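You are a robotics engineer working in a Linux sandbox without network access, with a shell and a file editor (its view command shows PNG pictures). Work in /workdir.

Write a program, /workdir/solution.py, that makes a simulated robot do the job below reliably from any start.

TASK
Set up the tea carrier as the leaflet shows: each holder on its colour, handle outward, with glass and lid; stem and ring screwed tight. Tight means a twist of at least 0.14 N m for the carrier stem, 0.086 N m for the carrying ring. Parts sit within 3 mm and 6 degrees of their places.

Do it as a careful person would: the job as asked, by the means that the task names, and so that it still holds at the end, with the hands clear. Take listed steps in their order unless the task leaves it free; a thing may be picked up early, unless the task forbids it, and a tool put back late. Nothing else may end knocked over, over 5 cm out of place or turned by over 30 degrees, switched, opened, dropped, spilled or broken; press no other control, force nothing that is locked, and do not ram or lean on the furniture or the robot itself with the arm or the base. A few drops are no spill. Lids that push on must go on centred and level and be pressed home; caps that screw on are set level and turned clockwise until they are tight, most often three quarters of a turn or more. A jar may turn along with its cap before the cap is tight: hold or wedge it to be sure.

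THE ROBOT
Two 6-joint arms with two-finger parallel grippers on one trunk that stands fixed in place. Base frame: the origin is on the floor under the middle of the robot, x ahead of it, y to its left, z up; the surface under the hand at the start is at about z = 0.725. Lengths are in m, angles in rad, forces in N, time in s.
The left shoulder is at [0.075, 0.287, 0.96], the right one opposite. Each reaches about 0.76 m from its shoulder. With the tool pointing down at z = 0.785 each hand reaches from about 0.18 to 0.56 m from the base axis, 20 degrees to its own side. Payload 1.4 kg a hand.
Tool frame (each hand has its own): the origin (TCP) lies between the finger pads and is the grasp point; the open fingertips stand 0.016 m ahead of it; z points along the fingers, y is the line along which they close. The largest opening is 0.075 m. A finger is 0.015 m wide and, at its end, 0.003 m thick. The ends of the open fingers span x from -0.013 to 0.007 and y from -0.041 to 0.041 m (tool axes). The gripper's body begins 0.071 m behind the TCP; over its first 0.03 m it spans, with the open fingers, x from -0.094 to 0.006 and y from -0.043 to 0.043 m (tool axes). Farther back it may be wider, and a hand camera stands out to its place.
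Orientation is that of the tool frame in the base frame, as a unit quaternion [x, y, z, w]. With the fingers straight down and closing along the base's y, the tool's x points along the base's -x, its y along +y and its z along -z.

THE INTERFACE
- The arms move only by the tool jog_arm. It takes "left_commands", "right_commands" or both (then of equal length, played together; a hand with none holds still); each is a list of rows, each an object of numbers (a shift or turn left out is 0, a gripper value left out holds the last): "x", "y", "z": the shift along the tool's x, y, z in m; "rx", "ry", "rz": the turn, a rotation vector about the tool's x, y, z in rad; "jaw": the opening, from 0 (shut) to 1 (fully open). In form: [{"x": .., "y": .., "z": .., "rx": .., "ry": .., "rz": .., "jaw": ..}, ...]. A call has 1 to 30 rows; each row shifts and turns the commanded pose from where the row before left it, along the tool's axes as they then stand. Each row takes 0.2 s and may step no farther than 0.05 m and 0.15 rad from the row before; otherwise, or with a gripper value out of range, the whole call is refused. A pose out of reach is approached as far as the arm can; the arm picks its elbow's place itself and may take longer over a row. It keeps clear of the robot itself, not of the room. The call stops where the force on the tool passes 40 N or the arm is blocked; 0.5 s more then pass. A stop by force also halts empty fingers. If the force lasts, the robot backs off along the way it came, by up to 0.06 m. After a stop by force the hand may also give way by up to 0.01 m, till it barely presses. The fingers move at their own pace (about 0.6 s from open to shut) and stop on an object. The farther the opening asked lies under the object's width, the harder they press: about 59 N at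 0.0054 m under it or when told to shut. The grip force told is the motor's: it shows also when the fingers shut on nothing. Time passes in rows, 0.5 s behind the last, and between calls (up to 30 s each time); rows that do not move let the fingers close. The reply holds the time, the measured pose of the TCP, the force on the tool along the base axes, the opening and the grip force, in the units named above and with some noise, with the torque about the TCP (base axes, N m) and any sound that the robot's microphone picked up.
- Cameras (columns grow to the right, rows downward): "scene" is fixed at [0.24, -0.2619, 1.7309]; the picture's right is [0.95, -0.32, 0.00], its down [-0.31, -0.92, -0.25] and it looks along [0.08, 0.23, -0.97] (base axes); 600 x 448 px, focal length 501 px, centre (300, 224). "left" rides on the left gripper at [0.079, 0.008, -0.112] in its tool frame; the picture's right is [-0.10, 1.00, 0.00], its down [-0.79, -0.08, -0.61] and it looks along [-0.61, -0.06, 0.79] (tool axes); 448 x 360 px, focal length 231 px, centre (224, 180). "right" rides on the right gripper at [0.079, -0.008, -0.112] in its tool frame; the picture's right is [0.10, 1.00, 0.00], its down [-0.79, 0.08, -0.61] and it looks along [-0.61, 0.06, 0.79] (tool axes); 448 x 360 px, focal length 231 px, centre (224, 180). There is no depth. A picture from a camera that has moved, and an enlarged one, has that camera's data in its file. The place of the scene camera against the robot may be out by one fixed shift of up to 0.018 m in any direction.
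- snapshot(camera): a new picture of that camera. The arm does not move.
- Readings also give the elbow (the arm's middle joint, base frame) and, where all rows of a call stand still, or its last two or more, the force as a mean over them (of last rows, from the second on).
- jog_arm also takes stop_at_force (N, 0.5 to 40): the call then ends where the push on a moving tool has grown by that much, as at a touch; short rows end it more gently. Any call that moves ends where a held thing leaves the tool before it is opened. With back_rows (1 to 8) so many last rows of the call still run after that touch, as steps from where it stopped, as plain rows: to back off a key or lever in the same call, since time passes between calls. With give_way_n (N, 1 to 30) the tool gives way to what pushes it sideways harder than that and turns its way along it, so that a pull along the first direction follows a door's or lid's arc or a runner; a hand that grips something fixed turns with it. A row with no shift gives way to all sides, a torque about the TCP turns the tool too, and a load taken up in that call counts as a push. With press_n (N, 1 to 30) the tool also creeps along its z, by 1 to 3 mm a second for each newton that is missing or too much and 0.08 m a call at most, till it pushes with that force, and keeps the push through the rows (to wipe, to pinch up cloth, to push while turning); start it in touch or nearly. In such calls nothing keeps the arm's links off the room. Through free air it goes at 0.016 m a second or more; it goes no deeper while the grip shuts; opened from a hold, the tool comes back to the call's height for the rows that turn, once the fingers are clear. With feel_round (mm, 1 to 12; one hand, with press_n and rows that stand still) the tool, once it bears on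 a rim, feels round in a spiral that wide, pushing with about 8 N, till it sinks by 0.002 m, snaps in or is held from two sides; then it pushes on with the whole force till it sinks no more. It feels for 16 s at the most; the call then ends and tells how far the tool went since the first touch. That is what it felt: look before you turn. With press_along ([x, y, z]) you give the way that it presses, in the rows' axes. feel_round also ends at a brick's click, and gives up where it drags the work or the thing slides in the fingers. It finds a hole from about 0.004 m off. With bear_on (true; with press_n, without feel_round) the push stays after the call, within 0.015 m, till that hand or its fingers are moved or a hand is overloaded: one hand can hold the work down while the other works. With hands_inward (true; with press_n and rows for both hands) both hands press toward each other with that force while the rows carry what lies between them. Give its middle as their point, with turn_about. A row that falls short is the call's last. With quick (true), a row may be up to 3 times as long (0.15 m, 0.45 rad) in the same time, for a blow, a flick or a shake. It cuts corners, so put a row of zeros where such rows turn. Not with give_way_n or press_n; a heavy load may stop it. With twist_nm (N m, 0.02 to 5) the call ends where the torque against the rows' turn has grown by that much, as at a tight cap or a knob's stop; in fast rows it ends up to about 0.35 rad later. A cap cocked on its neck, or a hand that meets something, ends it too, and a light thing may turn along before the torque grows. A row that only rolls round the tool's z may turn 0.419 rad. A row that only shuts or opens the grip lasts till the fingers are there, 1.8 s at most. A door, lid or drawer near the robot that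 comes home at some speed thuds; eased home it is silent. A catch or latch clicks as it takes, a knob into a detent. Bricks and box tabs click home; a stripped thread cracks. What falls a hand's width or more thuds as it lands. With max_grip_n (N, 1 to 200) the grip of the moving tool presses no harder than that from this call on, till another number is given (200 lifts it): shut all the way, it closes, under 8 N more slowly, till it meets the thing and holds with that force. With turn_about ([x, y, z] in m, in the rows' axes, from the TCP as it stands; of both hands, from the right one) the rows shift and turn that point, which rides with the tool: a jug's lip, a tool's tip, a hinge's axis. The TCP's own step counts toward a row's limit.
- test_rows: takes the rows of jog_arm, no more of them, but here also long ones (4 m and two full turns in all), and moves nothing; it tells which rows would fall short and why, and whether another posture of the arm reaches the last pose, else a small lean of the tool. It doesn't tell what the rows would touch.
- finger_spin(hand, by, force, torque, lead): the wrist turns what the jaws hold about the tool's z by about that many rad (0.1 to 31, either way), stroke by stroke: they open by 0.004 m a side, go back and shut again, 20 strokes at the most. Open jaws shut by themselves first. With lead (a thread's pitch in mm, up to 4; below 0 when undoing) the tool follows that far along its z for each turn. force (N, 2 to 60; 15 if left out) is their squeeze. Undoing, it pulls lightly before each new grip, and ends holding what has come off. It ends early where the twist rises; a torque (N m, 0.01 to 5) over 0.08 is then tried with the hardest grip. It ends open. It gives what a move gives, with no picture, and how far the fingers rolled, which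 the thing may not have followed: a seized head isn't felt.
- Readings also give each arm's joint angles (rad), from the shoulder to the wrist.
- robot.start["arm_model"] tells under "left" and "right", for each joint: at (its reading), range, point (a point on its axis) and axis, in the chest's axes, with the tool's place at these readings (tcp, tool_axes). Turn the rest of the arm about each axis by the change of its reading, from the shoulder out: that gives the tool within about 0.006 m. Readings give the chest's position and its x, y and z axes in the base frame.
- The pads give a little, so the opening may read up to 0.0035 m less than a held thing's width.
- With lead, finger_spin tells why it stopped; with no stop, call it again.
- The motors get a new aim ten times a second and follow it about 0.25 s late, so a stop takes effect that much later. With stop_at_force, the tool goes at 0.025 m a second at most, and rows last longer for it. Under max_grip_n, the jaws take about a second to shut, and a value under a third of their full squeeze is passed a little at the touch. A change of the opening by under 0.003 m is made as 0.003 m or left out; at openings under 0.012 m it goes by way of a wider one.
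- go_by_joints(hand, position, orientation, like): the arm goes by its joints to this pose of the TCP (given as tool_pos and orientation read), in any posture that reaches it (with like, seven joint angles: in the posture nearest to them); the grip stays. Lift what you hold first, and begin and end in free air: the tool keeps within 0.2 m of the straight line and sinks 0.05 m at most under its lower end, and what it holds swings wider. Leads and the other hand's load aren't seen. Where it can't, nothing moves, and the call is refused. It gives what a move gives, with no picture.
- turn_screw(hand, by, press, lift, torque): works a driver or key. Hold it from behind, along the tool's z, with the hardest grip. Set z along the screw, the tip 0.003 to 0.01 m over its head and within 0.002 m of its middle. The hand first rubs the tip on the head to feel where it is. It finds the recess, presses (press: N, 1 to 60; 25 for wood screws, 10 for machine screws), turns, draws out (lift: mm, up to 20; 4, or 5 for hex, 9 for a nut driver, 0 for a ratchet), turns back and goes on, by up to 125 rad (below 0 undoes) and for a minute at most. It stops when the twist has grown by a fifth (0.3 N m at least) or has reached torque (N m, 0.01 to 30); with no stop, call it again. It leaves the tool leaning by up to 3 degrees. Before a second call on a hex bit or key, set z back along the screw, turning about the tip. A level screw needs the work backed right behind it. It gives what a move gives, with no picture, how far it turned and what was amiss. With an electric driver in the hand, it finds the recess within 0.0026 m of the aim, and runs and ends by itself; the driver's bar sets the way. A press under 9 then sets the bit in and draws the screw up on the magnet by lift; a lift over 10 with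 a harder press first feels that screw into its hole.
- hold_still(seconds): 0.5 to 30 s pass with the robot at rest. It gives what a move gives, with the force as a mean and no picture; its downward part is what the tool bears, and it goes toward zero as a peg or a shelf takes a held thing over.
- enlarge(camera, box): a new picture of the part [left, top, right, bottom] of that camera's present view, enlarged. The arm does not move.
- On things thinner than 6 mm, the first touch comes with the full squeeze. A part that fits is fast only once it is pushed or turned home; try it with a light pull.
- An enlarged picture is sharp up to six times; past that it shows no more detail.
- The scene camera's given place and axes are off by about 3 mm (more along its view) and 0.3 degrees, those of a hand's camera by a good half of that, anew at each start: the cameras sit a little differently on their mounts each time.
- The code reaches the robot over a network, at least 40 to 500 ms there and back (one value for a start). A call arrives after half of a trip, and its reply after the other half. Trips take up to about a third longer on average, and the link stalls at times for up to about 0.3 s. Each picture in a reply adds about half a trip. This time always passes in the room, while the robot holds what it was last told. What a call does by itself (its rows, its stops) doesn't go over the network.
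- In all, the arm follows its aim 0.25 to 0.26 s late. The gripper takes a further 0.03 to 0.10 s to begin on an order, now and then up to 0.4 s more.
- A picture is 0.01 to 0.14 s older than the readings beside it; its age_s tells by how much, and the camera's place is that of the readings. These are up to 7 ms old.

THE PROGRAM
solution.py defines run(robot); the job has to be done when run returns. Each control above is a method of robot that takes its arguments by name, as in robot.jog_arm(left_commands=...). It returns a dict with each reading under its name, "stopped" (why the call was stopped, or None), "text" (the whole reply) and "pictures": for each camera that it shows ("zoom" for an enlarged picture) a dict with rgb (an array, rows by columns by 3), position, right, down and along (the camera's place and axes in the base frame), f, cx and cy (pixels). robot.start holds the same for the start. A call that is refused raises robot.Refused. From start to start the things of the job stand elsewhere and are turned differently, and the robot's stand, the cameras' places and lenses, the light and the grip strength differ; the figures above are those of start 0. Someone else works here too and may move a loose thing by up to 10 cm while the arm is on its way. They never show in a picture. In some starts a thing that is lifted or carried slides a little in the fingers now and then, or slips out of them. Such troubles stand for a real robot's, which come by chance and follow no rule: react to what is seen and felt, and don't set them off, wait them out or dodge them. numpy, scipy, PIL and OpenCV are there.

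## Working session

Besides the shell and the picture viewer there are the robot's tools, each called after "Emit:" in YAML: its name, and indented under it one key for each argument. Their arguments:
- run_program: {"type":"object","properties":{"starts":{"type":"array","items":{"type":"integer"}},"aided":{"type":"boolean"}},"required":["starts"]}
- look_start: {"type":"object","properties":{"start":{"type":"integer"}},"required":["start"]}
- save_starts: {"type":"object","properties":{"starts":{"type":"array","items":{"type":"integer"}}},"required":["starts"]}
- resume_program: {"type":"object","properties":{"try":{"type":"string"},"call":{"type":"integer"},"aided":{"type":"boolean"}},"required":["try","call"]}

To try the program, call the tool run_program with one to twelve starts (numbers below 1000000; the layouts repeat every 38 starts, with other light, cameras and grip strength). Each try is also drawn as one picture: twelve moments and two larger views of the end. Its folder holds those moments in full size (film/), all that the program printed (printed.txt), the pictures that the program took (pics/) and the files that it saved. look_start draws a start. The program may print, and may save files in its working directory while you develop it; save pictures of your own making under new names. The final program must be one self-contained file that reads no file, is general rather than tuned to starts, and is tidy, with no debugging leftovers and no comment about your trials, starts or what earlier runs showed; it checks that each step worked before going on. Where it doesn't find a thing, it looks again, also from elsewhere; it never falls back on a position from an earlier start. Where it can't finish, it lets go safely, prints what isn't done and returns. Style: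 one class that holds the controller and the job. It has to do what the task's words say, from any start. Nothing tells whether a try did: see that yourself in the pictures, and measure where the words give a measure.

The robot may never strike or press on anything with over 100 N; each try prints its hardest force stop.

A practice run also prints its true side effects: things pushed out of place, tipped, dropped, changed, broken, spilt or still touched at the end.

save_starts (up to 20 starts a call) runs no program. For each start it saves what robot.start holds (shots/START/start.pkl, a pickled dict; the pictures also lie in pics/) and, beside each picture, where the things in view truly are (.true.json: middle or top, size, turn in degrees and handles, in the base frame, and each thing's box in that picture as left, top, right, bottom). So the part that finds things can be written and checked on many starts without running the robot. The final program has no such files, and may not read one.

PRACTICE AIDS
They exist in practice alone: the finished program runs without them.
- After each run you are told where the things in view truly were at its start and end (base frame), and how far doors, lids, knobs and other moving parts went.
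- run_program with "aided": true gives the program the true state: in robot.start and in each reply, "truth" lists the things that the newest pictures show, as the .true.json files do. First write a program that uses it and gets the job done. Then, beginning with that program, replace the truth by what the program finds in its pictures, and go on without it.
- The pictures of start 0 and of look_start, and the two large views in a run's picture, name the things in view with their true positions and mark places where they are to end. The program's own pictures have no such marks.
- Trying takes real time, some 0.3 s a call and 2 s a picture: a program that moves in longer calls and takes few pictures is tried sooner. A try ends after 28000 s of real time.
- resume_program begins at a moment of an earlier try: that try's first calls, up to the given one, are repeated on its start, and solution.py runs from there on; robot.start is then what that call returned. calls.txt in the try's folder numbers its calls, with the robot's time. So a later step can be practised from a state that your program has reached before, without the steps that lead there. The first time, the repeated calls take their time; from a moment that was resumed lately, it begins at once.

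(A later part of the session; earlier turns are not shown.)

```bash
cd /workdir; cat src/g_survey.py src/h_handling.py | head -c 29000
```

```text
    # ------------------------------------------------------------ finding things

    def overview(self, arm, point):
        """A view from high above of the table round the point."""
        options = self.vantages(arm, point, (0.33, 0.38, 0.43, 0.5), lowest=0.22)
        too_far = options.tools[:, 0, 3] > 0.5
        cost = options.slant + 0.3 * abs(options.joints[:, 5]) + 3 * options.distance + 99 * too_far
        if not len(cost) or cost.min() > 99:
            return None
        self.travel(arm, options.joints[cost.argmin()])
        whole = Item(pose=self.pose(arm.camera), f=arm.lens.f, centre=arm.lens.centre)
        return self.picture(arm, project(whole, point), 2)

    def views_round(self, point, count):
        """Yields views of a point from sides as different as can be, by the arm that is nearer."""
        arm = min(self.arms, key=lambda arm: norm(point - SHOULDERS[arm.name]))
        options, sights = self.vantages(arm, point, (0.33, 0.38, 0.44), lowest=0.2), [-UP]
        for _ in range(min(count, len(options.joints))):
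            apart = norm(options.sight[:, None] - sights, axis=2).min(1)
            best = np.argmax(apart - 1.5 * np.maximum(options.slant - 0.45, 0) - options.distance)
            sights.append(options.sight[best])
            self.travel(arm, options.joints[best])
            yield self.look_at(arm, point, 0.25)

    def on_tray(self):
        return [thing for thing in self.known() if thing is self.tray or thing.parent is self.tray]

    def fit_tray(self, view):
        """Corrects a rough estimate on the tray alone. Returns whether it shows."""
        return self.follow(view, [self.tray], self.tray, np.zeros(6), 10, 0, 20)

    def find_tray(self, arm):
        """Finds the tray by its red, green and blue sockets or near where it was, and corrects the estimate on it."""
        sweep = [(0.28, 0), (0.52, 0), (0.4, -0.2), (0.4, 0.2), (0.25, -0.2), (0.25, 0.2)]
        for x, y in [self.pose(self.tray)[:2, 3]] + sweep:
            view = self.overview(arm, np.array([x, y, TABLE]))
            pose, saved = view and tray_by_colour(view), (self.state.copy(), self.covariance.copy())
            if pose is not None:
                if not self.tray.found:
                    self.reset(self.tray, None, pose, spreads(30, 0.2, 0.1, 10))
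                self.suggest(self.tray, arm.camera, pose, spreads(4, 20, 10, 4))
            elif not (view and self.tray.found and any(part.done for part in self.parts)):
                continue
            if self.fit_tray(view):
                self.tray.found = True
                return
            self.state, self.covariance = saved
        raise RuntimeError("the tray was not found")

    def calibrate(self, arm):
        """Looks at the tray from postures as different as can be."""
        visited, good = [self.true_joints(arm)], 0
        while good < 7:
            if len(visited) > 14:
                raise RuntimeError("the %s camera does not show the tray" % arm.name)
            middle = self.pose(self.tray)[:3, 3]
            options = self.vantages(arm, middle, (0.3, 0.34, 0.4), lowest=0.21)
            apart = norm((options.joints[:, None] - visited) * [2, 1, 1, 1, 2, 0.6], axis=2).min(1)
            apart -= 2 * np.maximum(apart - 0.4 - 0.4 * good, 0)
            apart -= 9 * (options.tools[:, 0, 3] > 0.5) + 9 * (options.slant > 0.8)
            visited.append(options.joints[apart.argmax()])
            self.travel(arm, visited[-1])
            good += self.fit_tray(self.look_at(arm, middle, 0.25))

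    def survey(self):
        """Looks over the whole table for the leaflet and the parts."""
        views, low, high = [], np.array([0.1, -0.6]), np.array([0.86, 0.6])
        for arm in self.arms:
            for k, y in enumerate(np.sign(SHOULDERS[arm.name][1]) * np.array([0.085, 0.285, 0.485])):
                views += [self.overview(arm, np.array([x, y, TABLE])) for x in (0.22, 0.39, 0.56, 0.73)[::(-1) ** k]]
        views = [view for view in views if view]
        foot = leaflet_foot(from_above(views, low, high, 0)[0], low, self.pose(self.tray)[:3, 3])
        if foot is not None:
            self.leaflet.pose, self.leaflet.found = foot, True
        self.recognise(views, self.parts, low, high, 0.3)
        for part in self.parts:
            part.found = part.merit > 0.5
        self.footings = [self.pose(thing)[:2, 3] for thing in self.known() if thing is not self.leaflet]

    def evidence(self, views, part, poses):
        """The one of several poses close together at which the views show the part best, and how well they do."""
        total, count = np.zeros(len(poses)), np.full(len(poses), 30)
        corners = moved(poses[0], surface_points(SOLIDS[part.kind]))
        for view in views:
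            if sample(view.free, project(view, corners)).mean() > 0.25:
                screens, scale = self.screens(view, part, poses[0]), view.f / norm(poses[0][:3, 3] - view.pose[:3, 3])
                for k, pose in enumerate(poses):
                    edges = edges_in_view(view, part.kind, pose, screens)
                    if len(edges.points) >= 15:
                        total[k] += len(edges.points) * best_offset(view, *pixels_of(view, edges, pose), MM * scale)[1]
                        count[k] += len(edges.points)
        best = np.argmax(total - 0.3 * count)
        return Item(pose=poses[best], merit=total[best] / count[best])

    def register(self, part, pose, spread):
        """Notes a part as found at a pose in the room."""
        part.found, part.grip = True, LYING_RING if part is self.ring and pose[2, 2] < 0.7 else GRIPS[part.kind]
        self.reset(part, None, pose, spread)

    def ruled_out(self, part):
        """Columns round the places where the part has more than once been taken to be in vain."""
        return [cylinder(-100, 30, 20, shift(miss)) for miss in part.misses
                if sum(norm(miss - other) < 0.03 for other in part.misses) > 1]

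    def recognise(self, views, parts, low, high, least):
        """Looks for parts as they stand on the table between two corners. Their merit tells how well they show."""
        levels = {}
        for part in parts:
            part.merit = 0.0
        for look, part in ((look, part) for look in LOOKS for part in parts if part.kind == look.kind):
            levels = {z: levels.get(z) or from_above(views, low, high, z * MM) for z in {z for _, z in look.circles}}
            score = look_score(look, levels, part.paint)
            others = self.obstacles(self.block if part is self.stem else part) + self.ruled_out(part)
            taken = distance_to(others, level_grid(low, high, 4 * MM, 5 * MM)) < 0.012
            score[cv2.resize(taken.astype(np.uint8), None, fx=4, fy=4)[:score.shape[0], :score.shape[1]] > 0] = 0
            for cell in peaks(score, 4, 12):
                if score[cell[::-1]] > max(0.15, 0.7 * score.max()):
                    fit = self.evidence(views, part, shift(np.r_[low + MM * np.array(cell), TABLE]) @ look.attitudes)
                    merit = (2 * fit.merit + score[cell[::-1]]) / 3
                    self.say(part.name, cell, score[cell[::-1]], merit) #DEV
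                    if merit > max(part.merit, least):
                        part.merit = merit
                        spread = spreads(3, 2.3, 3.3, 4) if part.kind in THREADS else spreads(3, 0.3, 0.3, 4)
                        self.register(part, fit.pose, spread)
            if part is self.stem and part.found:
                self.block.pose, self.block.found = shift(np.r_[moved(part.pose, 0.035 * UP)[:2], TABLE]), True

    def unexplained(self, view, part):
        """The view without the leaflet's print and the edges of other things, and with a map of the part's paint."""
        edges = view.edges.copy()
        for thing in self.known():
            trace = thing is not part and thing.kind in SHAPES and self.trace(view, thing)
            if trace and len(trace.points) >= 15:
                pixels, normals = pixels_of(view, trace, self.pose(thing))
                pixels, along = pixels + best_offset(view, pixels, normals, 2)[0], 3.5 * normals[:, ::-1] * [-1, 1]
                dashes = np.round(np.stack([pixels - along, pixels + along], 1)).astype(np.int32)
                cv2.polylines(edges, dashes, False, (0, 0), 2)
        if self.leaflet.found:
            corners = np.array(list(product((0.01, 0.15), (-0.2, 0.2), [0])))
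            sheet = moved(self.pose(self.leaflet) @ LEAFLET_SLOPE, corners)
            cv2.fillConvexPoly(edges, cv2.convexHull(project(view, sheet).astype(np.int32)), (0, 0))
        paint = cv2.dilate(cv2.blur(painted(view.tone, part.paint), (5, 5)), np.ones((15, 15)))
        return Item(**{**vars(view), "edges": edges, "paint": np.maximum(paint, 0.4 * (part.paint == "clear"))})

    def seek(self, point, strictness):
        """Looks closely round a point for the parts that were there or are missing, however they lie."""
        views, foot = list(self.views_round(point + 0.02 * UP, 4)), np.r_[point[:2], TABLE]
        near = [part for part in self.parts
                if part.found and not part.done and norm(self.pose(part)[:3, 3] - point) < 0.09]
        parts = [part for part in near if self.evidence(views, part, [self.pose(part)]).merit < 0.62]
        parts += [part for part in self.parts if not part.found]
        for part in parts:
            part.found = False
        self.recognise(views, parts, foot[:2] - 0.15, foot[:2] + 0.15, 0.42)
        for part in parts:
            if part.merit < 0.56:
                bare = [self.unexplained(view, part) for view in views]
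                heights = (0, 2.5 * MM, 5 * MM) if part.kind in THREADS else [0]
                seats = [self.pose(self.tray) @ shift(height * UP) @ part.seat for height in heights]
                tiles = tiles_round(foot, self.obstacles(part, self.leaflet))
                for pose in fallen_poses(bare, part.kind, tiles, self.obstacles(part) + self.ruled_out(part)) + seats:
                    turned = part.kind == "holder" or (part is self.ring and pose[2, 2] > 0.95)
                    fit = self.evidence(bare, part, pose @ TURNS[:None if turned else 1])
                    self.say("FALLEN", part.name, brief(fit.pose), round(fit.merit, 2), round(part.merit, 2)) #DEV
                    if fit.merit > max(part.merit + 0.08, strictness * LEAST_FALLEN[part.kind]):
                        part.merit = fit.merit - 0.08
                        self.register(part, fit.pose, spreads(3, 3, 5, 5))
            self.say("SOUGHT", part.name, part.found, round(part.merit, 2), brief(self.pose(part))) #DEV

    def find(self, part):
        """Seeks a part where it last was and at its seat, then all over the table, then again less strictly."""
        last = moved(self.pose(part), surface_points(SOLIDS[part.kind])).mean(0)
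        likely = [np.r_[last[:2], TABLE], (self.pose(self.tray) @ part.seat)[:3, 3]]
        sweep = product((0.25, 0.42, 0.59, 0.75), np.linspace(-0.45, 0.45, 6), [TABLE])
        part.misses.append(last)
        for spots, strictness in ((likely, 1), (sweep, 1), (likely, 0.8)):
            if strictness < 1:
                part.misses.clear()
            for spot in sorted(map(np.array, spots), key=lambda spot: norm(spot - last)):
                self.seek(spot, strictness)
                if part.found:
                    return
        raise LookupError("the %s was not found" % part.name)

    # ------------------------------------------------------------ planning grasps

    def grasp_costs(self, arm, part, tools, opening, top):
        """How awkward each tool pose is, from there up by top; inf where the arm can't reach or has no room.

        A nearly straight arm sways and wants more room. Poses like those of earlier mishaps count as awkward, too."""
        joints = self.true_joints(arm, shift(np.outer([0, top / 2, top], UP))[:, None, None] @ tools)
        slack = self.slack(arm, joints).min(0)
        gap = np.zeros(slack.shape)
        if (slack > 0).any():
            gaps = self.clearance(arm, joints[:, slack > 0].reshape(-1, 6), opening, self.obstacles(part))
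            gap[slack > 0] = gaps.reshape(3, -1).min(0)
        stretch = -0.53 - joints[..., 2].min(0)
        sway = 0.15 * np.maximum(stretch - 0.42, 0)
        strains = np.maximum([(0.015 + sway - gap) / 0.005, (0.2 - slack) / 0.1, stretch / 0.3], 0)
        costs = (strains ** 2).sum(0) + joints[0, ..., 4] ** 2 + 0.2 * joints[0, ..., 5] ** 2
        costs += sum(4 * np.exp(-norm((tools - snag) * [3, 3, 3, 12], axis=(-2, -1)) ** 2) for snag in arm.snags)
        return np.where(gap > 3 * MM, costs, np.inf)

    def pick_costs(self, arm, part, pose):
        """How awkward each grasp of a part at this pose is. The fingers must close about level."""
        grip = part.grip
        tools = pose @ grip.poses
        slope = abs(tools[..., 2, 1])
        own = np.where(slope < 0.3, grip.costs + (slope / 0.12) ** 2, np.inf)
        return self.grasp_costs(arm, part, tools, grip.wide, RISE) + own

    def seat_costs(self, arm, part):
        """How awkward each grasp is at the part's seat: by its turn there, by yaw and by tilt."""
        grip = part.grip
        tools = self.pose(self.tray) @ part.seat @ spin(2, YAWS)[:, None] @ grip.poses[0]
        costs = self.grasp_costs(arm, part, tools, grip.loose, max(grip.depth + 0.02, RISE))
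        if part.kind in THREADS:
            reach = norm((self.pose(self.tray)[:3, 3] - SHOULDERS[arm.name])[:2])
            costs = costs[CLOCKWISE[:10]].mean(0) + (max(reach - 0.5, 0) / 0.01) ** 2
        costs = costs[TURNED]
        if part.kind == "holder":
            costs[1:] = np.inf
        if grip is LYING_RING:
            costs[:, 1:] = np.inf
        return costs

    def free_spots(self, part):
        """The roomiest places on the table for a part, between those where things have stood."""
        grid = level_grid((0.23, -0.44), (0.66, 0.45), 0.01, 0)
        room = np.minimum(*(distance_to(self.obstacles(part), grid + height * UP) for height in (0.01, 0.04)))
        room[Delaunay(self.footings).find_simplex(grid[..., :2]) < 0] = 0
        cells = [cell[::-1] for cell in peaks(room, 30, 4)]
        return shift([grid[cell] for cell in cells if room[cell] >= min(0.042, room.max())])

    def moves(self, part, relayed):
        """Ways to move a part on: straight to its seat, or else to free spots from which a grasp leads there."""
        grip, pose, moves = part.grip, self.pose(part), []
        picks = [self.pick_costs(arm, part, pose) for arm in self.arms]
        seats = [self.seat_costs(arm, part) for arm in self.arms]
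        for spot in self.free_spots(part) if relayed else [None]:
            places, goals = seats, part.seat @ spin(2, YAWS)
            if relayed:
                goals = spot @ spin(2, YAWS) @ grip.rest
                tools = goals[0] @ grip.poses
                places = [self.grasp_costs(arm, part, tools, grip.wide, RISE)[TURNED] for arm in self.arms]
                onward = np.min([place + grip.costs + seat.min(0) for place, seat in zip(places, seats)], (0, 2, 3))
                unchanged = norm((goals - pose) * [0.1, 0.1, 0.1, 1], axis=(1, 2)) < 0.04
                places = [place + (4 + onward + 99 * unchanged)[:, None, None] for place in places]
            for arm, pick, place in zip(self.arms, picks, places):
                total = pick + place
                turn, yaw, tilt = np.unravel_index(total.argmin(), total.shape)
                moves.append(Item(cost=total.min(), part=part, arm=arm, grasp=grip.poses[yaw, tilt], goal=goals[turn],
                                  sort="relay" if relayed else "seat"))
        return moves

    def toppled(self, part):
        return (self.pose(part) @ inv(part.grip.rest))[2, 2] < 0.7

    def turnings(self, part):
        """Ways to lay a toppled part down anew, turned so that a grasp can right it."""
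        grip, pose, moves = part.grip, self.pose(part), []
        corners, level = moved(pose, surface_points(SOLIDS[part.kind])), abs((pose @ grip.poses)[..., 2, 1]) < 0.09
        picks = [self.pick_costs(arm, part, pose)[level] for arm in self.arms]
        unfit = 99 * (abs(TILTS[np.nonzero(level)[1]]) > 56 * DEGREE)
        for spot in self.free_spots(part)[:12] if level.any() else ():
            ways = spot @ spin(2, YAWS) @ shift(-np.r_[corners[:, :2].mean(0), corners[:, 2].min()])
            tools = (ways @ pose)[:, None] @ grip.poses[level]
            places = [self.grasp_costs(arm, part, tools, grip.wide, RISE) for arm in self.arms]
            cramped = distance_to(self.obstacles(part), moved(ways, corners)).min(1) < 0.012
            onward = (np.min(places, 0) + unfit).min(1) + 99 * cramped
            for arm, pick, place in zip(self.arms, picks, places):
                total = 12 + pick + place + onward[:, None]
                turn, grasp = np.unravel_index(total.argmin(), total.shape)
                moves.append(Item(cost=total.min(), part=part, arm=arm, grasp=grip.poses[level][grasp],
                                  goal=ways[turn] @ pose, sort="relay"))
        return moves

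    def drags(self, part):
        """Ways to drag a part a little toward the tray, where it may be grasped."""
        pose, others, moves = self.pose(part), self.obstacles(part), []
        corners = moved(pose, surface_points(SOLIDS[part.kind]))
        middle = moved(pose @ inv(part.grip.rest), np.zeros(3))
        tools = shift(np.r_[middle[:2], TABLE]) @ DRAGS[part.kind].tools
        balls = gripper_balls(0.0)[gripper_balls(0.0)[:, 2] < -5 * MM]
        own = [Item(pose=pose @ solid.pose, half=solid.half) for solid in SOLIDS[part.kind]]
        tools = tools[(distance_to(own, moved(tools, balls[:, :3])) - balls[:, 3]).min(1) > 0][None]
        for arm in self.arms:
            start = self.grasp_costs(arm, part, tools, 0.0, RISE)[0] + (np.arccos(-tools[0, :, 2, 2]) / 0.4) ** 2
            best = tools[:, np.argsort(start)[:40]]
            for angle, length in product(np.linspace(-1.6, 1.6, 9), (0.04, 0.06)) if start.min() < np.inf else ():
                way = length * heading(bearing(self.pose(self.tray)[:3, 3] - middle) + angle)
                if distance_to(others, corners + np.linspace(way / 5, way, 5)[:, None]).min() > 4 * MM:
                    ends = [self.grasp_costs(arm, part, shift(share * way) @ best, 0.0, RISE)[0] for share in (0.5, 1)]
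                    total = np.sort(start)[:40] + np.maximum(*ends)
                    dragged = shift(0.85 * way) @ pose
                    onward = min(30, *(self.pick_costs(hand, part, dragged).min() for hand in self.arms))
                    moves.append(Item(cost=13 + total.min() / 3 + onward + abs(angle) - 20 * length, part=part, arm=arm,
                                      grasp=inv(pose) @ best[0, total.argmin()], goal=shift(way) @ pose, sort="drag"))
        return moves

    def shifts(self, part):
        """Ways to change how a part lies that no grasp takes to its seat."""
        return self.turnings(part) if self.toppled(part) else self.drags(part) if part.kind in DRAGS else []

    def reachable(self, part):
        """Whether a hand can grasp the part, or at least shift it."""
        costs = [self.pick_costs(arm, part, self.pose(part)).min() for arm in self.arms]
        return min(costs) < np.inf or any(move.cost < np.inf for move in self.shifts(part))

    def frees(self, part, other, pose):
        """Whether a hand would get at the part if another one stood at that pose."""
        pose, other.pose = other.pose, pose
        freed, other.pose = self.reachable(part), pose
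        return freed

    def clearings(self, part):
        """A way, if there is one, to set aside another part that keeps the hands from this one."""
        for other in () if self.reachable(part) else self.parts:
            if other is not part and other.parent is None and self.frees(part, other, shift(-UP)):
                for move in sorted(self.moves(other, True), key=lambda move: move.cost):
                    if move.cost < 50 and self.frees(part, other, move.goal):
                        return [move]
        return []

    def plan(self, parts):
        """The easiest move for any of the parts. Each roundabout way is only sought while the best is costly."""
        moves = [move for part in parts for move in self.moves(part, False)]
        for ways, bearable in ((partial(self.moves, relayed=True), 9), (self.shifts, 18), (self.clearings, 200)):
            for part in parts:
                costly = min(move.cost for move in moves) > max(bearable, 25 * (part is self.stem))
                if costly and not self.on_thread(part):
                    moves += ways(part)
        return min(moves, key=lambda move: move.cost)

    # ------------------------------------------------------------ picking and placing

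    def settle(self, arm, frame, goal, near):
        """Brings the tool or its load down to a pose in free air.

        The joints stick and slip in small moves, so each correction is a hop that makes all of them slide."""
        ends = self.true_joints(arm, shift([0 * UP, 0.016 * UP]) @ goal @ self.pose(arm, frame))
        hop = ends[1] - ends[0]
        more = np.copysign(np.maximum(LEAST_SLIDE - abs(hop), 0), hop)
        shares = np.array([0.5, 1, 0.83, 0.67, 0.5, 0.33, 0.17, 0])
        arc = np.outer(shares, hop) + np.outer(np.maximum(2 * shares - 1, 0), more)
        for count in range(9):
            now = self.pose(frame)
            aim = nudged(now, change_between(now, goal) * (1 if count < 2 else 0.6))
            path = self.true_joints(arm, aim @ self.pose(arm, frame)) + arc
            self.move(arm, path[int(now[2, 3] - goal[2, 3] > 0.008):])
            miss = change_between(self.pose(frame), goal)
            self.say("  miss", miss * [1e3, 1e3, 1e3, 57, 57, 57]) #DEV
            if norm(miss[:2]) < near + 0.08 * MM * count and abs(miss[2]) < 2 * MM and norm(miss[3:]) < 1.2 * DEGREE:
                return
            if count and norm(miss[:3]) > 0.012:
                break
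        if norm(miss[:3]) > 4 * MM:
            raise RuntimeError("the %s hand does not get to its place" % arm.name)

    def sink(self, arm, frame, goal, height=0.0):
        """Lowers the tool or its load toward that height over a pose. Returns the height that it got to."""
        self.move(arm, self.line(arm, shift(height * UP) @ goal @ self.pose(arm, frame), 4 * MM))
        self.say("  sink", height, change_between(goal, self.pose(frame)) * [1e3, 1e3, 1e3, 57, 57, 57], self.reply[arm.name + "_wrist_force"]) #DEV
        return (self.pose(frame) - goal)[2, 3]

    def view_of(self, arm, thing, more=()):
        """A view that shows the thing, and more points, as large as can be."""
        points = np.vstack([moved(self.pose(thing), surface_points(SOLIDS[thing.kind])), *more])
        pixels = project(Item(pose=self.pose(arm.camera), f=arm.lens.f, centre=arm.lens.centre), points)
        zoom = min((arm.lens.size / (np.ptp(pixels, axis=0) + 24)).min(), 4)
        return self.picture(arm, (pixels.min(0) + pixels.max(0)) / 2, zoom)

    def watch(self, arm, part):
        """Looks at a part that stands on its own."""
        view = self.view_of(arm, part)
        part.found = self.follow(view, [part], part, spreads(6, 0, 0, 10), 3)
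        if not part.found:
            raise RuntimeError("the %s is not where it was" % part.name)
        self.fit_turn(view, part, 180)

    def watch_neighbours(self, arm):
        """Checks that the loose parts in plain view near the hand still stand where they were."""
        view = self.picture(arm)
        for part in self.parts:
            pose = self.pose(part)
            loose = part.found and part.parent is None and part is not self.stem
            if loose and norm((pose - self.pose(arm))[:2, 3]) < 0.2:
                framed = sample(view.free, project(view, moved(pose, surface_points(SOLIDS[part.kind])))).mean() > 0.9
                plain = framed and len(self.trace(view, part).points) > 80
                if plain and self.evidence([view], part, [pose]).merit < 0.22:
                    part.found = False
                    raise RuntimeError("the %s is not where it was" % part.name)

    def watch_load(self, arm, view):
        """Checks how the load sits in the fingers. If it does not show there, it is sought farther along them."""
        if not any(self.follow(view, [arm.held], arm.grip, np.r_[slid, 0, slid, 0.02, turned, 0.05], guesses, 0.2)
                   for slid, turned, guesses in ((0.006, 0.15, 24), (0.012, 0.25, 30))):
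            raise RuntimeError("the %s does not show in the hand" % arm.held.name)
        self.fit_turn(view, arm.held, 20)

    def watch_tray(self, view):
        """Corrects the estimate on the tray and what is on it."""
        if not self.follow(view, self.on_tray(), self.tray, spreads(5, 0, 0, 3), 0):
            self.loosen(self.tray, spreads(40, 0, 0, 20))
            raise RuntimeError("the tray is not where it was")

    def grasp(self, arm, part, force=25):
        """Shuts the fingers on a part, which from then on rides on the hand."""
        grip, standing = part.grip, self.pose(part)
        self.jog(arm, [], 0.0, max_grip_n=force)
        self.say("  opening", arm.opening, self.reply[arm.name + "_grip_force"]) #DEV
        if not -4.5 * MM < arm.opening - grip.width < 3 * MM:
            part.found = False
            self.jog(arm, [], grip.wide)
            raise RuntimeError("the fingers missed the %s" % part.name)
        between = inv(self.pose(arm)) @ standing @ shift(grip.height * UP)
        axis = between[:3, grip.axis]
        between = nudged(between, np.r_[0, -between[1, 3], 0, np.cross(axis, unit(axis * [1, 0, 1]))])
        self.reset(arm.grip, arm, between, np.r_[2 * MM, 0.2 * MM, 2 * MM, 0.012, 0.05, 0.012])
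        self.covariance[arm.grip.slot, arm.grip.slot][3:, 3:] += np.outer(axis, axis) * (3 * DEGREE) ** 2
        self.reset(part, arm.grip, shift(-grip.height * UP), np.zeros(6))
        self.suggest(part, None, standing, spreads(3, 0.3, 2, 10))
        arm.held = part

    def release(self, arm, parent):
        """Eases off and opens the fingers. The part from then on rides on the parent."""
        part = arm.held
        self.reset(part, parent, self.pose(part, parent), spreads(1, 1, 1.5, 2))
        self.rise(arm, 0.7 * part.grip.press)
        arm.held = None
        self.jog(arm, [], part.grip.loose)

    def approach(self, arm, part, grasp, opening):
        """Takes the hand over a pose on a part and looks. Returns whether the part is as it was planned for."""
        planned = self.pose(part) @ grasp
        self.travel(arm, self.true_joints(arm, shift(RISE * UP) @ planned), opening)
        self.watch(arm, part)
        self.watch_neighbours(arm)
        change = change_between(planned, self.pose(part) @ grasp)
        return norm(change[:3]) < 8 * MM and norm(change[3:]) < 7 * DEGREE

    def drag(self, arm, part, grasp, goal):
        """Drags a part over the table with the shut fingers."""
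        press = DRAGS[part.kind].press
        self.settle(arm, arm, shift(0.018 * UP) @ self.pose(part) @ grasp, 2 * MM)
        self.sink(arm, arm, self.pose(part) @ grasp, -press)
        part.found = False
        self.picture(arm) #DEV
        start = self.pose(part) @ grasp
        tools = shift(np.outer(np.linspace(0, 1, 14), (goal @ grasp - start)[:3, 3]) - press * UP) @ start
        self.move(arm, self.true_joints(arm, tools))
        self.say("  dragged", change_between(goal @ grasp, self.pose(arm)) * [1e3, 1e3, 1e3, 57, 57, 57], self.reply[arm.name + "_wrist_force"]); self.picture(arm) #DEV
        self.rise(arm, RISE)
        self.reset(part, None, goal, np.zeros(6))

    def take(self, arm, part, grasp):
        """Takes hold of a part that is just under the hand."""
        hover = part.grip.hover + 0.012 * self.toppled(part)
        self.settle(arm, arm, shift(hover * UP) @ self.pose(part) @ grasp, 1.2 * MM)
        self.watch(arm, part)
        for _ in range(2):
            self.move(arm, self.line(arm, self.pose(part) @ grasp, 4 * MM))
            self.say("  at", change_between(self.pose(part) @ grasp, self.pose(arm)) * [1e3, 1e3, 1e3, 57, 57, 57]) #DEV
            if norm((self.pose(part) @ grasp - self.pose(arm))[:3, 3]) < 4.7 * MM:
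                break
        self.grasp(arm, part)

    def lift(self, arm):
        """Lifts the load and checks that it has come along."""
        self.rise_clear(arm, LOW, arm.opening)
        self.watch_load(arm, self.view_of(arm, arm.held))

    def bring(self, arm, part, seat):
        """Takes the held part to just over the way into its seat, a pose on the tray."""
        depth, below = part.grip.depth, 0.04 if part is self.ring else 0.015
        above = self.pose(self.tray) @ shift((depth + 0.02) * UP) @ seat
        self.travel(arm, self
```

```bash
cd /workdir; cat src/g_survey.py src/h_handling.py | tail -c +29001
```

```text
.true_joints(arm, above @ self.pose(arm, part)))
        for height, near in ((7 * MM, 9 * MM), (3 * MM, 0.5 * MM)):
            around = moved(self.pose(self.tray) @ seat, 0.04 * heading(YAWS) + (depth - below) * UP)
            view = self.view_of(arm, part, more=[around])
            self.watch_load(arm, view)
            self.watch_tray(view)
            self.settle(arm, part, self.pose(self.tray) @ shift((depth + height) * UP) @ seat, near)

    def insert(self, arm, part, seat):
        """Sets the held part on its seat. If it catches on the way, it is lifted and aimed anew."""
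        grip = part.grip
        for _ in range(4):
            self.bring(arm, part, seat)
            goal = self.pose(self.tray) @ seat
            if grip.depth < 0.012 or self.sink(arm, part, goal, grip.depth - 9 * MM) < grip.depth - 3 * MM:
                if self.sink(arm, part, goal, -grip.press) < grip.proud:
                    if part.kind in THREADS: #DEV
                        view = self.view_of(arm, part, more=[moved(goal, 0.04 * heading(YAWS) - 0.01 * UP)]); self.watch_load(arm, view); self.watch_tray(view); self.say("SEATED", brief(inv(seat) @ self.pose(part, self.tray))) #DEV
                    return
            self.rise(arm, grip.depth + 0.02 - (self.pose(part) - goal)[2, 3])
        raise RuntimeError("the %s does not go into its place" % part.name)

    def set_down(self, arm, part, goal):
        """Sets the held part down at a pose on the table."""
        self.travel(arm, self.true_joints(arm, shift(0.025 * UP) @ goal @ self.pose(arm, part)))
        self.sink(arm, part, goal, 8 * MM)
        self.sink(arm, part, goal, -part.grip.press)
        self.release(arm, None)
        self.reset(part, None, shift((self.pose(part) - goal)[:3, 3] * [1, 1, 0]) @ goal, spreads(2, 0.3, 0.3, 4))
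        self.rise(arm, RISE)
        self.watch(arm, part)

    # ------------------------------------------------------------ screwing

    def stroke(self, arm, part, running):
        """Turns the gripped part clockwise in steps, as far as the arm can. Returns whether it got tight.

        The list running gathers the twists that were read so far."""
        tray, obstacles, turned, twist = self.pose(self.tray), self.obstacles(part), 0, 0
        while turned < 175:
            step = 20 if twist < 0.08 else 10
            turns = spin(2, np.linspace(0, -step, 4)[1:] * DEGREE)
            path = self.true_joints(arm, tray @ turns @ self.pose(arm, self.tray))
            gap = self.clearance(arm, path, arm.opening, obstacles).min()
            if self.slack(arm, path).min() < 0 or gap < 3 * MM or (turned >= 60 and path[-1, 2] < STRETCHED):
                break
            if self.jog(arm, path):
                self.say("STOP", self.reply["stopped"]) #DEV
                self.jog(arm, [], 0.0)
                break
            self.say("  twist", self.reply[arm.name + "_moment"], self.reply[arm.name + "_wrist_force"], round(arm.opening * 1e3, 1), self.pose(arm, self.tray)[:3, 3] * 1e3) #DEV
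            idle = np.median(running)
            running.append(self.twist(arm, 1))
            turned, twist = turned + step, running[-1] - idle
            if twist > 0.7 * THREADS[part.kind].twist:
                twist = self.twist(arm, 4) - idle
                if twist > THREADS[part.kind].twist:
                    print("The %s is tight at %.2f N m" % (part.name, twist))
                    return True
        return False

    def twist(self, arm, count):
        """The mean of several readings of the torque that resists a clockwise turn."""
        readings = [self.reply[arm.name + "_moment"][2]]
        while len(readings) < count:
            self.jog(arm, [])
            readings.append(self.reply[arm.name + "_moment"][2])
        if count > 1: self.say("READINGS", readings) #DEV
        return np.mean(readings)

    def reach_back(self, arm, part):
        """Swings the open hand round the part to the grasp that allows the longest stroke.

        The arm's sag changes on the way, so the last stage starts from new readings."""
        grip, pose = THREADS[part.kind].grip, self.pose(part)
        costs = self.grasp_costs(arm, part, pose @ grip.poses, grip.wide, RISE)
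        total = np.minimum(np.maximum.accumulate(costs[CLOCKWISE]), 9).mean(0) + costs + grip.costs
        if total.min() == np.inf:
            raise RuntimeError("the %s hand has no room to turn the %s" % (arm.name, part.name))
        ends = np.array([self.pose(arm, part), grip.poses.reshape(-1, 4, 4)[total.argmin()]])
        outward = bearing(moved(inv(pose), np.array(SHOULDERS[arm.name]))) + np.pi
        yaws = outward + wrap(bearing(ends[:, :3, 1]) - np.pi / 2 - outward)
        start, end = spin(2, -yaws) @ ends
        change = np.r_[change_between(start, end), yaws[1] - yaws[0]]
        shares = np.linspace(0, 1, int(norm(change[3:]) / 0.13) + 5)[1:]
        tools = np.array([pose @ spin(2, yaws[0] + share * change[6]) @ nudged(start, share * change[:6])
                          for share in shares])
        for stage in (tools[:-3], tools[-3:]):
            self.move(arm, self.true_joints(arm, stage))
        self.say("  back", np.degrees(yaws - outward), np.degrees(np.arccos(-end[2, 2])), change_between(tools[-1], self.pose(arm)) * [1e3, 1e3, 1e3, 57, 57, 57]) #DEV

    def on_thread(self, part):
        """Whether a part that screws on is at its place, where it may have caught and must not be lifted."""
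        return part.kind in THREADS and norm((self.pose(part, self.tray) - part.seat)[:3, 3] * [1, 1, 0.4]) < 4 * MM

    def regrip(self, arm, part):
        """Takes a part on its thread anew for the next stroke. If the fingers miss, it is looked at again."""
        for _ in range(3):
            self.reach_back(arm, part)
            self.jog(arm, [], 0.0, max_grip_n=60)
            if arm.opening > 2 * MM:
                return self.rise(arm, -2 * MM)
            self.say("EMPTY") #DEV
            self.jog(arm, [], part.grip.wide)
            view = self.view_of(arm, part)
            self.watch_tray(view)
            self.fit_turn(view, part, 90)
            if not part.support:
                break
        part.found = False
        raise RuntimeError("the fingers do not find the %s on its thread" % part.name)

    def screw(self, arm, part):
        """Screws the held part, which sits on its thread, tight. Ends with the hand open."""
        self.reset(part, self.tray, self.pose(part, self.tray), np.zeros(6))
        arm.held, part.grip, running = None, GRIPS[part.kind], [0.0, self.twist(arm, 1)]
        for _ in range(60):
            tight = self.stroke(arm, part, running)
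            yaw = bearing(self.pose(arm, self.tray)[:3, 1]) + np.pi / 2 * (arm.opening < 0.012)
            self.jog(arm, [], part.grip.wide)
            height = self.pose(part, self.tray)[2, 3]
            self.reset(part, self.tray, shift(height * UP) @ spin(2, yaw), spreads(0.3, 1, 1, 8))
            self.watch_tray(self.view_of(arm, part))
            self.say("STROKE", _, part.name, round(part.support, 2), brief(self.pose(part, self.tray)), brief(self.pose(self.tray))) #DEV
            if tight:
                return
            self.regrip(arm, part)
        raise RuntimeError("the %s does not get tight" % part.name)
```

```bash
cd /workdir; cat src/e_filter.py
```

```text
# ---------------------------------------------------------------- the job

def spreads(across, height, lean, yaw):
    """Standard deviations of a pose, from mm and degrees."""
    return np.array([across * MM, across * MM, height * MM, lean * DEGREE, lean * DEGREE, yaw * DEGREE])


# Spread of each joint's error: offset, give per N m, half its play, and what varies with posture.
JOINT_ERRORS = DEGREE * np.array([[1.5, 1.5, 1.5, 3.0, 3.0, 3.0], [0.0, 0.1, 0.15, 0.6, 0.6, 0.3],
                                  [0.15, 0.03, 0.03, 0.05, 0.1, 0.1], [0.04, 0.05, 0.07, 0.08, 0.08, 0.08]])
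WIDEST = 0.075
# How many pixels off an edge is sought in each round of a match.
ROUGH, FINE = (8, 6, 4, 3, 2, 1.5, 1, 1), (3, 2, 1.5, 1, 1)
# The line, in the tool frame, along which a hand's camera sees past its fingers.
SIGHT = np.array([-np.sin(0.28), 0, np.cos(0.28)])


class TeaCarrierJob:
    """The estimate of the scene, the control of both arms, and the steps of the leaflet.

    A frame is a pose that rides on a parent frame and has a slot of unknowns in the filter's state. A mishap that
    can be mended raises RuntimeError; one that ends the job raises LookupError."""

    def __init__(self, robot):
        self.robot, self.random = robot, np.random.default_rng(0)
        self.mishaps = RuntimeError, ValueError, cv2.error, robot.Refused
        self.state, self.covariance = np.zeros(0), np.zeros((0, 0))
        self.arms = [self.add_arm(name) for name in SHOULDERS]
        self.note(robot.start)
        for arm in self.arms:
            picture = robot.start["pictures"][arm.name]
            arm.lens = Item(f=picture["f"], centre=np.array([picture["cx"], picture["cy"]]),
                            size=np.array(np.shape(picture["rgb"])[1::-1]))
            arm.camera = self.add_frame(arm, inv(arm.reading) @ camera_pose(picture), spreads(1.5, 1.5, 0.2, 0.2))
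            arm.grip = self.add_frame(arm, np.eye(4), np.zeros(6))
        self.things, self.footings = [], []
        self.tray, self.leaflet, self.block = map(self.add_thing, ("tray", "leaflet", "block"))
        self.parts = []
        for kind, height in SEAT_HEIGHTS.items():
            seats = zip(COLOURS, SOCKETS) if kind in ("holder", "glass", "lid") else [(None, np.eye(4))]
            self.parts += [self.add_thing(kind, colour, shift(height * MM * UP) @ seat) for colour, seat in seats]
        self.stem, self.ring = self.parts[15], self.parts[18]

    # ------------------------------------------------------------ estimate

    def add_unknowns(self, spread):
        self.state = np.r_[self.state, 0 * spread]
        self.covariance = block_diag(self.covariance, np.diag(spread ** 2))
        return slice(len(self.state) - len(spread), len(self.state))

    def add_frame(self, parent, pose, spread, **more):
        return Item(parent=parent, pose=pose, slot=self.add_unknowns(spread), joints=None, **more)

    def add_arm(self, name):
        return Item(name=name, parent=self.add_frame(None, shift(SHOULDERS[name]), spreads(4, 4, 0.3, 0.1)),
                    slot=self.add_unknowns(JOINT_ERRORS.ravel()), joints=None, play=np.zeros(6),
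                    held=None, parked=False, snags=[])

    def add_thing(self, kind, colour=None, seat=None):
        thing = self.add_frame(None, shift((0.4, 0, TABLE)), np.zeros(6), kind=kind, seat=seat, grip=GRIPS.get(kind),
                               paint=COATS.get(kind, colour), found=False, done=False, support=0.0, tries=0,
                               misses=[], name="%s for the %s place" % (kind, colour) if colour else kind)
        self.things.append(thing)
        return thing

    def known(self):
        return [thing for thing in self.things if thing.found]

    def reset(self, frame, parent, pose, spread):
        """Starts afresh on a frame's pose, which is given relative to the parent."""
        frame.parent, frame.pose = parent, pose
        self.state[frame.slot] = self.covariance[frame.slot] = self.covariance[:, frame.slot] = 0
        self.loosen(frame, spread)

    def loosen(self, frame, spread):
        self.covariance[frame.slot, frame.slot] += np.diag(spread ** 2)

    @staticmethod
    def error_terms(arm, joints):
        """How the errors of the joint readings depend on the arm's unknowns."""
        return np.hstack([np.eye(6), np.diag(gravity_torques(joints)), np.diag(arm.play), np.eye(6)])

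    def pose(self, frame, within=None):
        """A frame's pose in the room or within another frame. An arm's frame is its tool."""
        if frame is None:
            return np.eye(4)
        own = nudged(frame.pose, self.state[frame.slot]) if frame.joints is None else links(self.true_joints(frame))[-1]
        pose = self.pose(frame.parent) @ own
        return pose if within is None else inv(self.pose(within)) @ pose

    def twist_slope(self, frame):
        """How a frame's twist in the room depends on the unknowns."""
        if frame is None:
            return np.zeros((6, len(self.state)))
        above, slope = self.pose(frame.parent), self.twist_slope(frame.parent)
        if frame.joints is None:
            axes = above[:3, :3]
            slope[:, frame.slot] = np.block([[axes, np.cross(self.pose(frame)[:3, 3], axes.T).T], [0 * axes, axes]])
        else:
            slope[:, frame.slot] = joint_twists(above @ links(self.true_joints(frame))) @ frame.terms
        return slope

    def slope_between(self, frame, other):
        """How the frame's shift and turn against the other depend on the unknowns."""
        slope = self.twist_slope(frame) - self.twist_slope(other)
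        slope[:3] += np.cross(slope[3:].T, self.pose(frame)[:3, 3]).T
        return slope

    def suggest(self, frame, other, pose, spread):
        """Corrects the estimate by word that the frame, as judged from the other, has this pose in the room."""
        slope = self.slope_between(frame, other)
        link = self.covariance @ slope.T
        gain = link @ inv(slope @ link + np.diag(spread ** 2))
        self.state += gain @ change_between(self.pose(frame), pose)
        self.covariance -= gain @ link.T

    def note(self, reply):
        """Takes in the readings of a reply."""
        self.reply = reply
        for arm in self.arms:
            arm.reading = shift(reply[arm.name + "_tool_pos"])
            arm.reading[:3, :3] = Rotation.from_quat(reply[arm.name + "_orientation"]).as_matrix()
            arm.opening = reply[arm.name + "_opening"]
            joints = joints_for(inv(arm.parent.pose) @ arm.reading)
            step = joints - (joints if arm.joints is None else arm.joints)
            arm.play = np.clip(arm.play + step / [0.002, 0.01, 0.01, 0.01, 0.01, 0.01], -1, 1)
            arm.joints, arm.terms = joints, self.error_terms(arm, joints)
            kept, varying = np.exp(-norm(step) / 0.3), np.arange(arm.slot.stop - 6, arm.slot.stop)
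            self.state[varying] *= kept
            self.covariance[varying] *= kept
            self.covariance[:, varying] *= kept
            self.covariance[varying, varying] += (1 - kept ** 2) * JOINT_ERRORS[-1] ** 2

    # ------------------------------------------------------------ seeing

    def picture(self, arm, middle=None, zoom=1.0):
        """A view from the arm's camera, enlarged round the pixel middle."""
        if zoom < 1.1:
            return self.make_view(arm, self.robot.snapshot(camera=arm.name)["pictures"][arm.name])
        half = arm.lens.size / zoom / 2
        middle = np.clip(middle, half, arm.lens.size - half)
        reply = self.robot.enlarge(camera=arm.name, box=np.r_[middle - half, middle + half].tolist())
        return self.make_view(arm, reply["pictures"]["zoom"])

    def make_view(self, arm, picture):
        """A picture's tone and edges, where it is free of the gripper, and where its camera is."""
        tone = cv2.GaussianBlur(np.sqrt(np.asarray(picture["rgb"], np.float32) / 255), (0, 0), 0.7)
        view = Item(arm=arm, tone=tone, f=picture["f"], centre=np.array([picture["cx"], picture["cy"]]) - 0.5,
                    pose=self.pose(arm.camera, arm), free=np.zeros(tone.shape[:2], np.uint8))
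        view.free[3:-3, 3:-3] = 1
        for hull in gripper_hulls(arm.opening):
            margins = np.vstack([hull + 1.5 * MM * side for side in np.r_[np.eye(3), -np.eye(3)]])
            cv2.fillConvexPoly(view.free, cv2.convexHull(project(view, margins).astype(np.int32)), 0)
        view.edges = edge_directions(tone, 0.008) * view.free[..., None]
        view.pose = self.pose(arm.camera)
        return view

    def screens(self, view, thing, pose):
        """The opaque bodies of other things that may stand between the camera and the thing at this pose."""
        eye, corners = view.pose[:3, 3], moved(pose, surface_points(SOLIDS[thing.kind]))
        bodies = [Item(**{**vars(body), "pose": place @ body.pose}) for other in self.known() if other is not thing
                  for place in [self.pose(other)] for body in SHAPES.get(other.kind, ()) if not body.clear]
        return [body for body in bodies if may_hide(body, corners, eye)]

    def trace(self, view, thing):
        """The edges that the view should show of a thing."""
        pose = self.pose(thing)
        return Item(thing=thing, **vars(edges_in_view(view, thing.kind, pose, self.screens(view, thing, pose))))

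    def lay_over(self, view, trace):
        """Puts a trace where the present estimate has it in the picture."""
        trace.pose = self.pose(trace.thing)
        trace.slope = self.slope_between(trace.thing, view.arm.camera)
        trace.range = norm(trace.pose[:3, 3] - view.pose[:3, 3])
        trace.pixels, trace.normals = pixels_of(view, trace, trace.pose)

    def weigh(self, view, trace, offset, spread):
        """What the picture's edges tell about a trace's pose: information, pull, and the noise of the whole."""
        found, weight = nearest_edges(view, trace.pixels + offset, trace.normals, spread)
        trace.support = np.mean(weight * np.exp(-0.5 * found ** 2))
        weight = weight / np.hypot(1, found / spread) / (0.7 + spread)
        points = moved(trace.pose, trace.points)
        local = moved(inv(view.pose), points)
        gradient = np.c_[trace.normals, -(trace.normals * local[:, :2]).sum(1) / local[:, 2]] * view.f / local[:, 2:]
        gradient = gradient @ view.pose[:3, :3].T
        rows = np.c_[gradient, np.cross(points - trace.pose[:3, 3], gradient)] * weight[:, None]
        size = points.std(0).max() + MM
        depth = (trace.pose[:3, 3] - view.pose[:3, 3]) * 0.1 * MM / size
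        noise = np.diag(np.repeat([0.1 * MM, 0.15 * MM / size], 3) ** 2)
        noise[:3, :3] += np.outer(depth, depth)
        return rows.T @ rows, rows.T @ ((found + trace.normals @ offset) * weight), noise

    def guess(self, view, thing):
        """A random state that the estimate allows, as far as it bears on the thing's place in the view."""
        slope = self.slope_between(thing, view.arm.camera)
        link = self.covariance @ slope.T
        root = np.linalg.cholesky(slope @ link + 1e-8 * np.eye(6))
        return self.state + link @ inv(root.T) @ self.random.normal(0, 1.4, 6)

    def match(self, view, things, rounds, guess):
        """Corrects the estimate by a view, begun from a guess. Each thing's support tells how well it shows."""
        before, self.state = self.state, guess
        view.pose = self.pose(view.arm.camera)
        for thing in things:
            thing.support = 0.0
        traces = [trace for trace in (self.trace(view, thing) for thing in things) if len(trace.points) >= 15]
        for count, spread in enumerate(rounds if traces else ()):
            facts = []
            for trace in traces:
                self.lay_over(view, trace)
                offset = np.zeros(2)
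                if count == 0:
                    doubt = np.sqrt(np.trace(trace.slope[:3] @ self.covariance @ trace.slope[:3].T) / 2)
                    offset = best_offset(view, trace.pixels, trace.normals, doubt * view.f / trace.range + 0.5)[0]
                facts.append(self.weigh(view, trace, offset, spread))
            slope = np.vstack([trace.slope for trace in traces])
            informations, pulls, noises = zip(*facts)
            information, link = block_diag(*informations), self.covariance @ slope.T
            gain = link @ inv(np.eye(len(slope)) + information @ (slope @ link + block_diag(*noises)))
            self.state = before + gain @ (np.concatenate(pulls) + information @ slope @ (self.state - before))
            view.pose = self.pose(view.arm.camera)
        seen = [trace for trace in traces if trace.support > LEAST_SUPPORT[trace.thing.kind]]
        if not traces or len(seen) < len(traces):
            self.state = before
            traces.sort(key=lambda trace: trace.support / LEAST_SUPPORT[trace.thing.kind])
            return seen and self.match(view, [trace.thing for trace in traces[1:]], rounds, guess)
        covariance = self.covariance - gain @ information @ link.T
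        self.covariance = (covariance + covariance.T) / 2
        for trace in seen:
            trace.thing.support = trace.support
        return seen

    def fit_turn(self, view, part, span):
        """Turns a part about its round body, by up to span degrees, till its handle or hub lies on edges."""
        if not part.grip.body or not part.support:
            return
        rest, pose, scores = part.grip.rest, self.pose(part), []
        turns, screens = inv(rest) @ spin(2, np.arange(-span, span) * DEGREE) @ rest, self.screens(view, part, pose)
        for row in turns.reshape(-1, 10, 4, 4):
            edges = edges_in_view(view, part.kind, pose @ row[5], screens)
            outer = norm(moved(rest, edges.points)[:, :2], axis=1) > part.grip.body
            edges = Item(points=edges.points[outer], tangents=edges.tangents[outer])
            scores += [agreement(view, *pixels_of(view, edges, pose @ turn)) for turn in row]
        self.scores = np.array(scores) #DEV
        if max(scores) > max(0.38, 1.1 * scores[span]):
            self.say("  turned", part.name, np.argmax(scores) - span, round(max(scores), 2), round(scores[span], 2)) #DEV
            part.pose = part.pose @ turns[np.argmax(scores)]

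    def follow(self, view, things, frame, spread, guesses, doubt=0.12, retries=0):
        """Matches things that ride on a frame which may have shifted by about spread. Returns whether any shows.

        An outline can lock on the wrong edges, so the match is also begun from so many random guesses, and then
        retried from near the best fit."""
        state, covariance, best = self.state, self.covariance, Item(worth=-1.0)
        for count in range(2 + guesses + retries):
            self.state, self.covariance, share = state.copy(), covariance.copy(), min(count, 1)
            self.loosen(frame, share * spread)
            begin = self.guess(view, things[0]) if count > 1 else state
            if count >= 2 + guesses:
                begin = best.state + 0.4 * (begin - state)
            seen = self.match(view, things, ROUGH if count else FINE, begin)
            worth = sum(trace.support * len(trace.points) for trace in seen) * (1 - doubt * share)
            if worth > best.worth:
                best = Item(worth=worth, state=self.state, covariance=self.covariance,
                            supports=[thing.support for thing in things])
        self.state, self.covariance = best.state, best.covariance
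        view.pose = self.pose(view.arm.camera)
        for thing, support in zip(things, best.supports):
            thing.support = support
        return best.worth > 0
```

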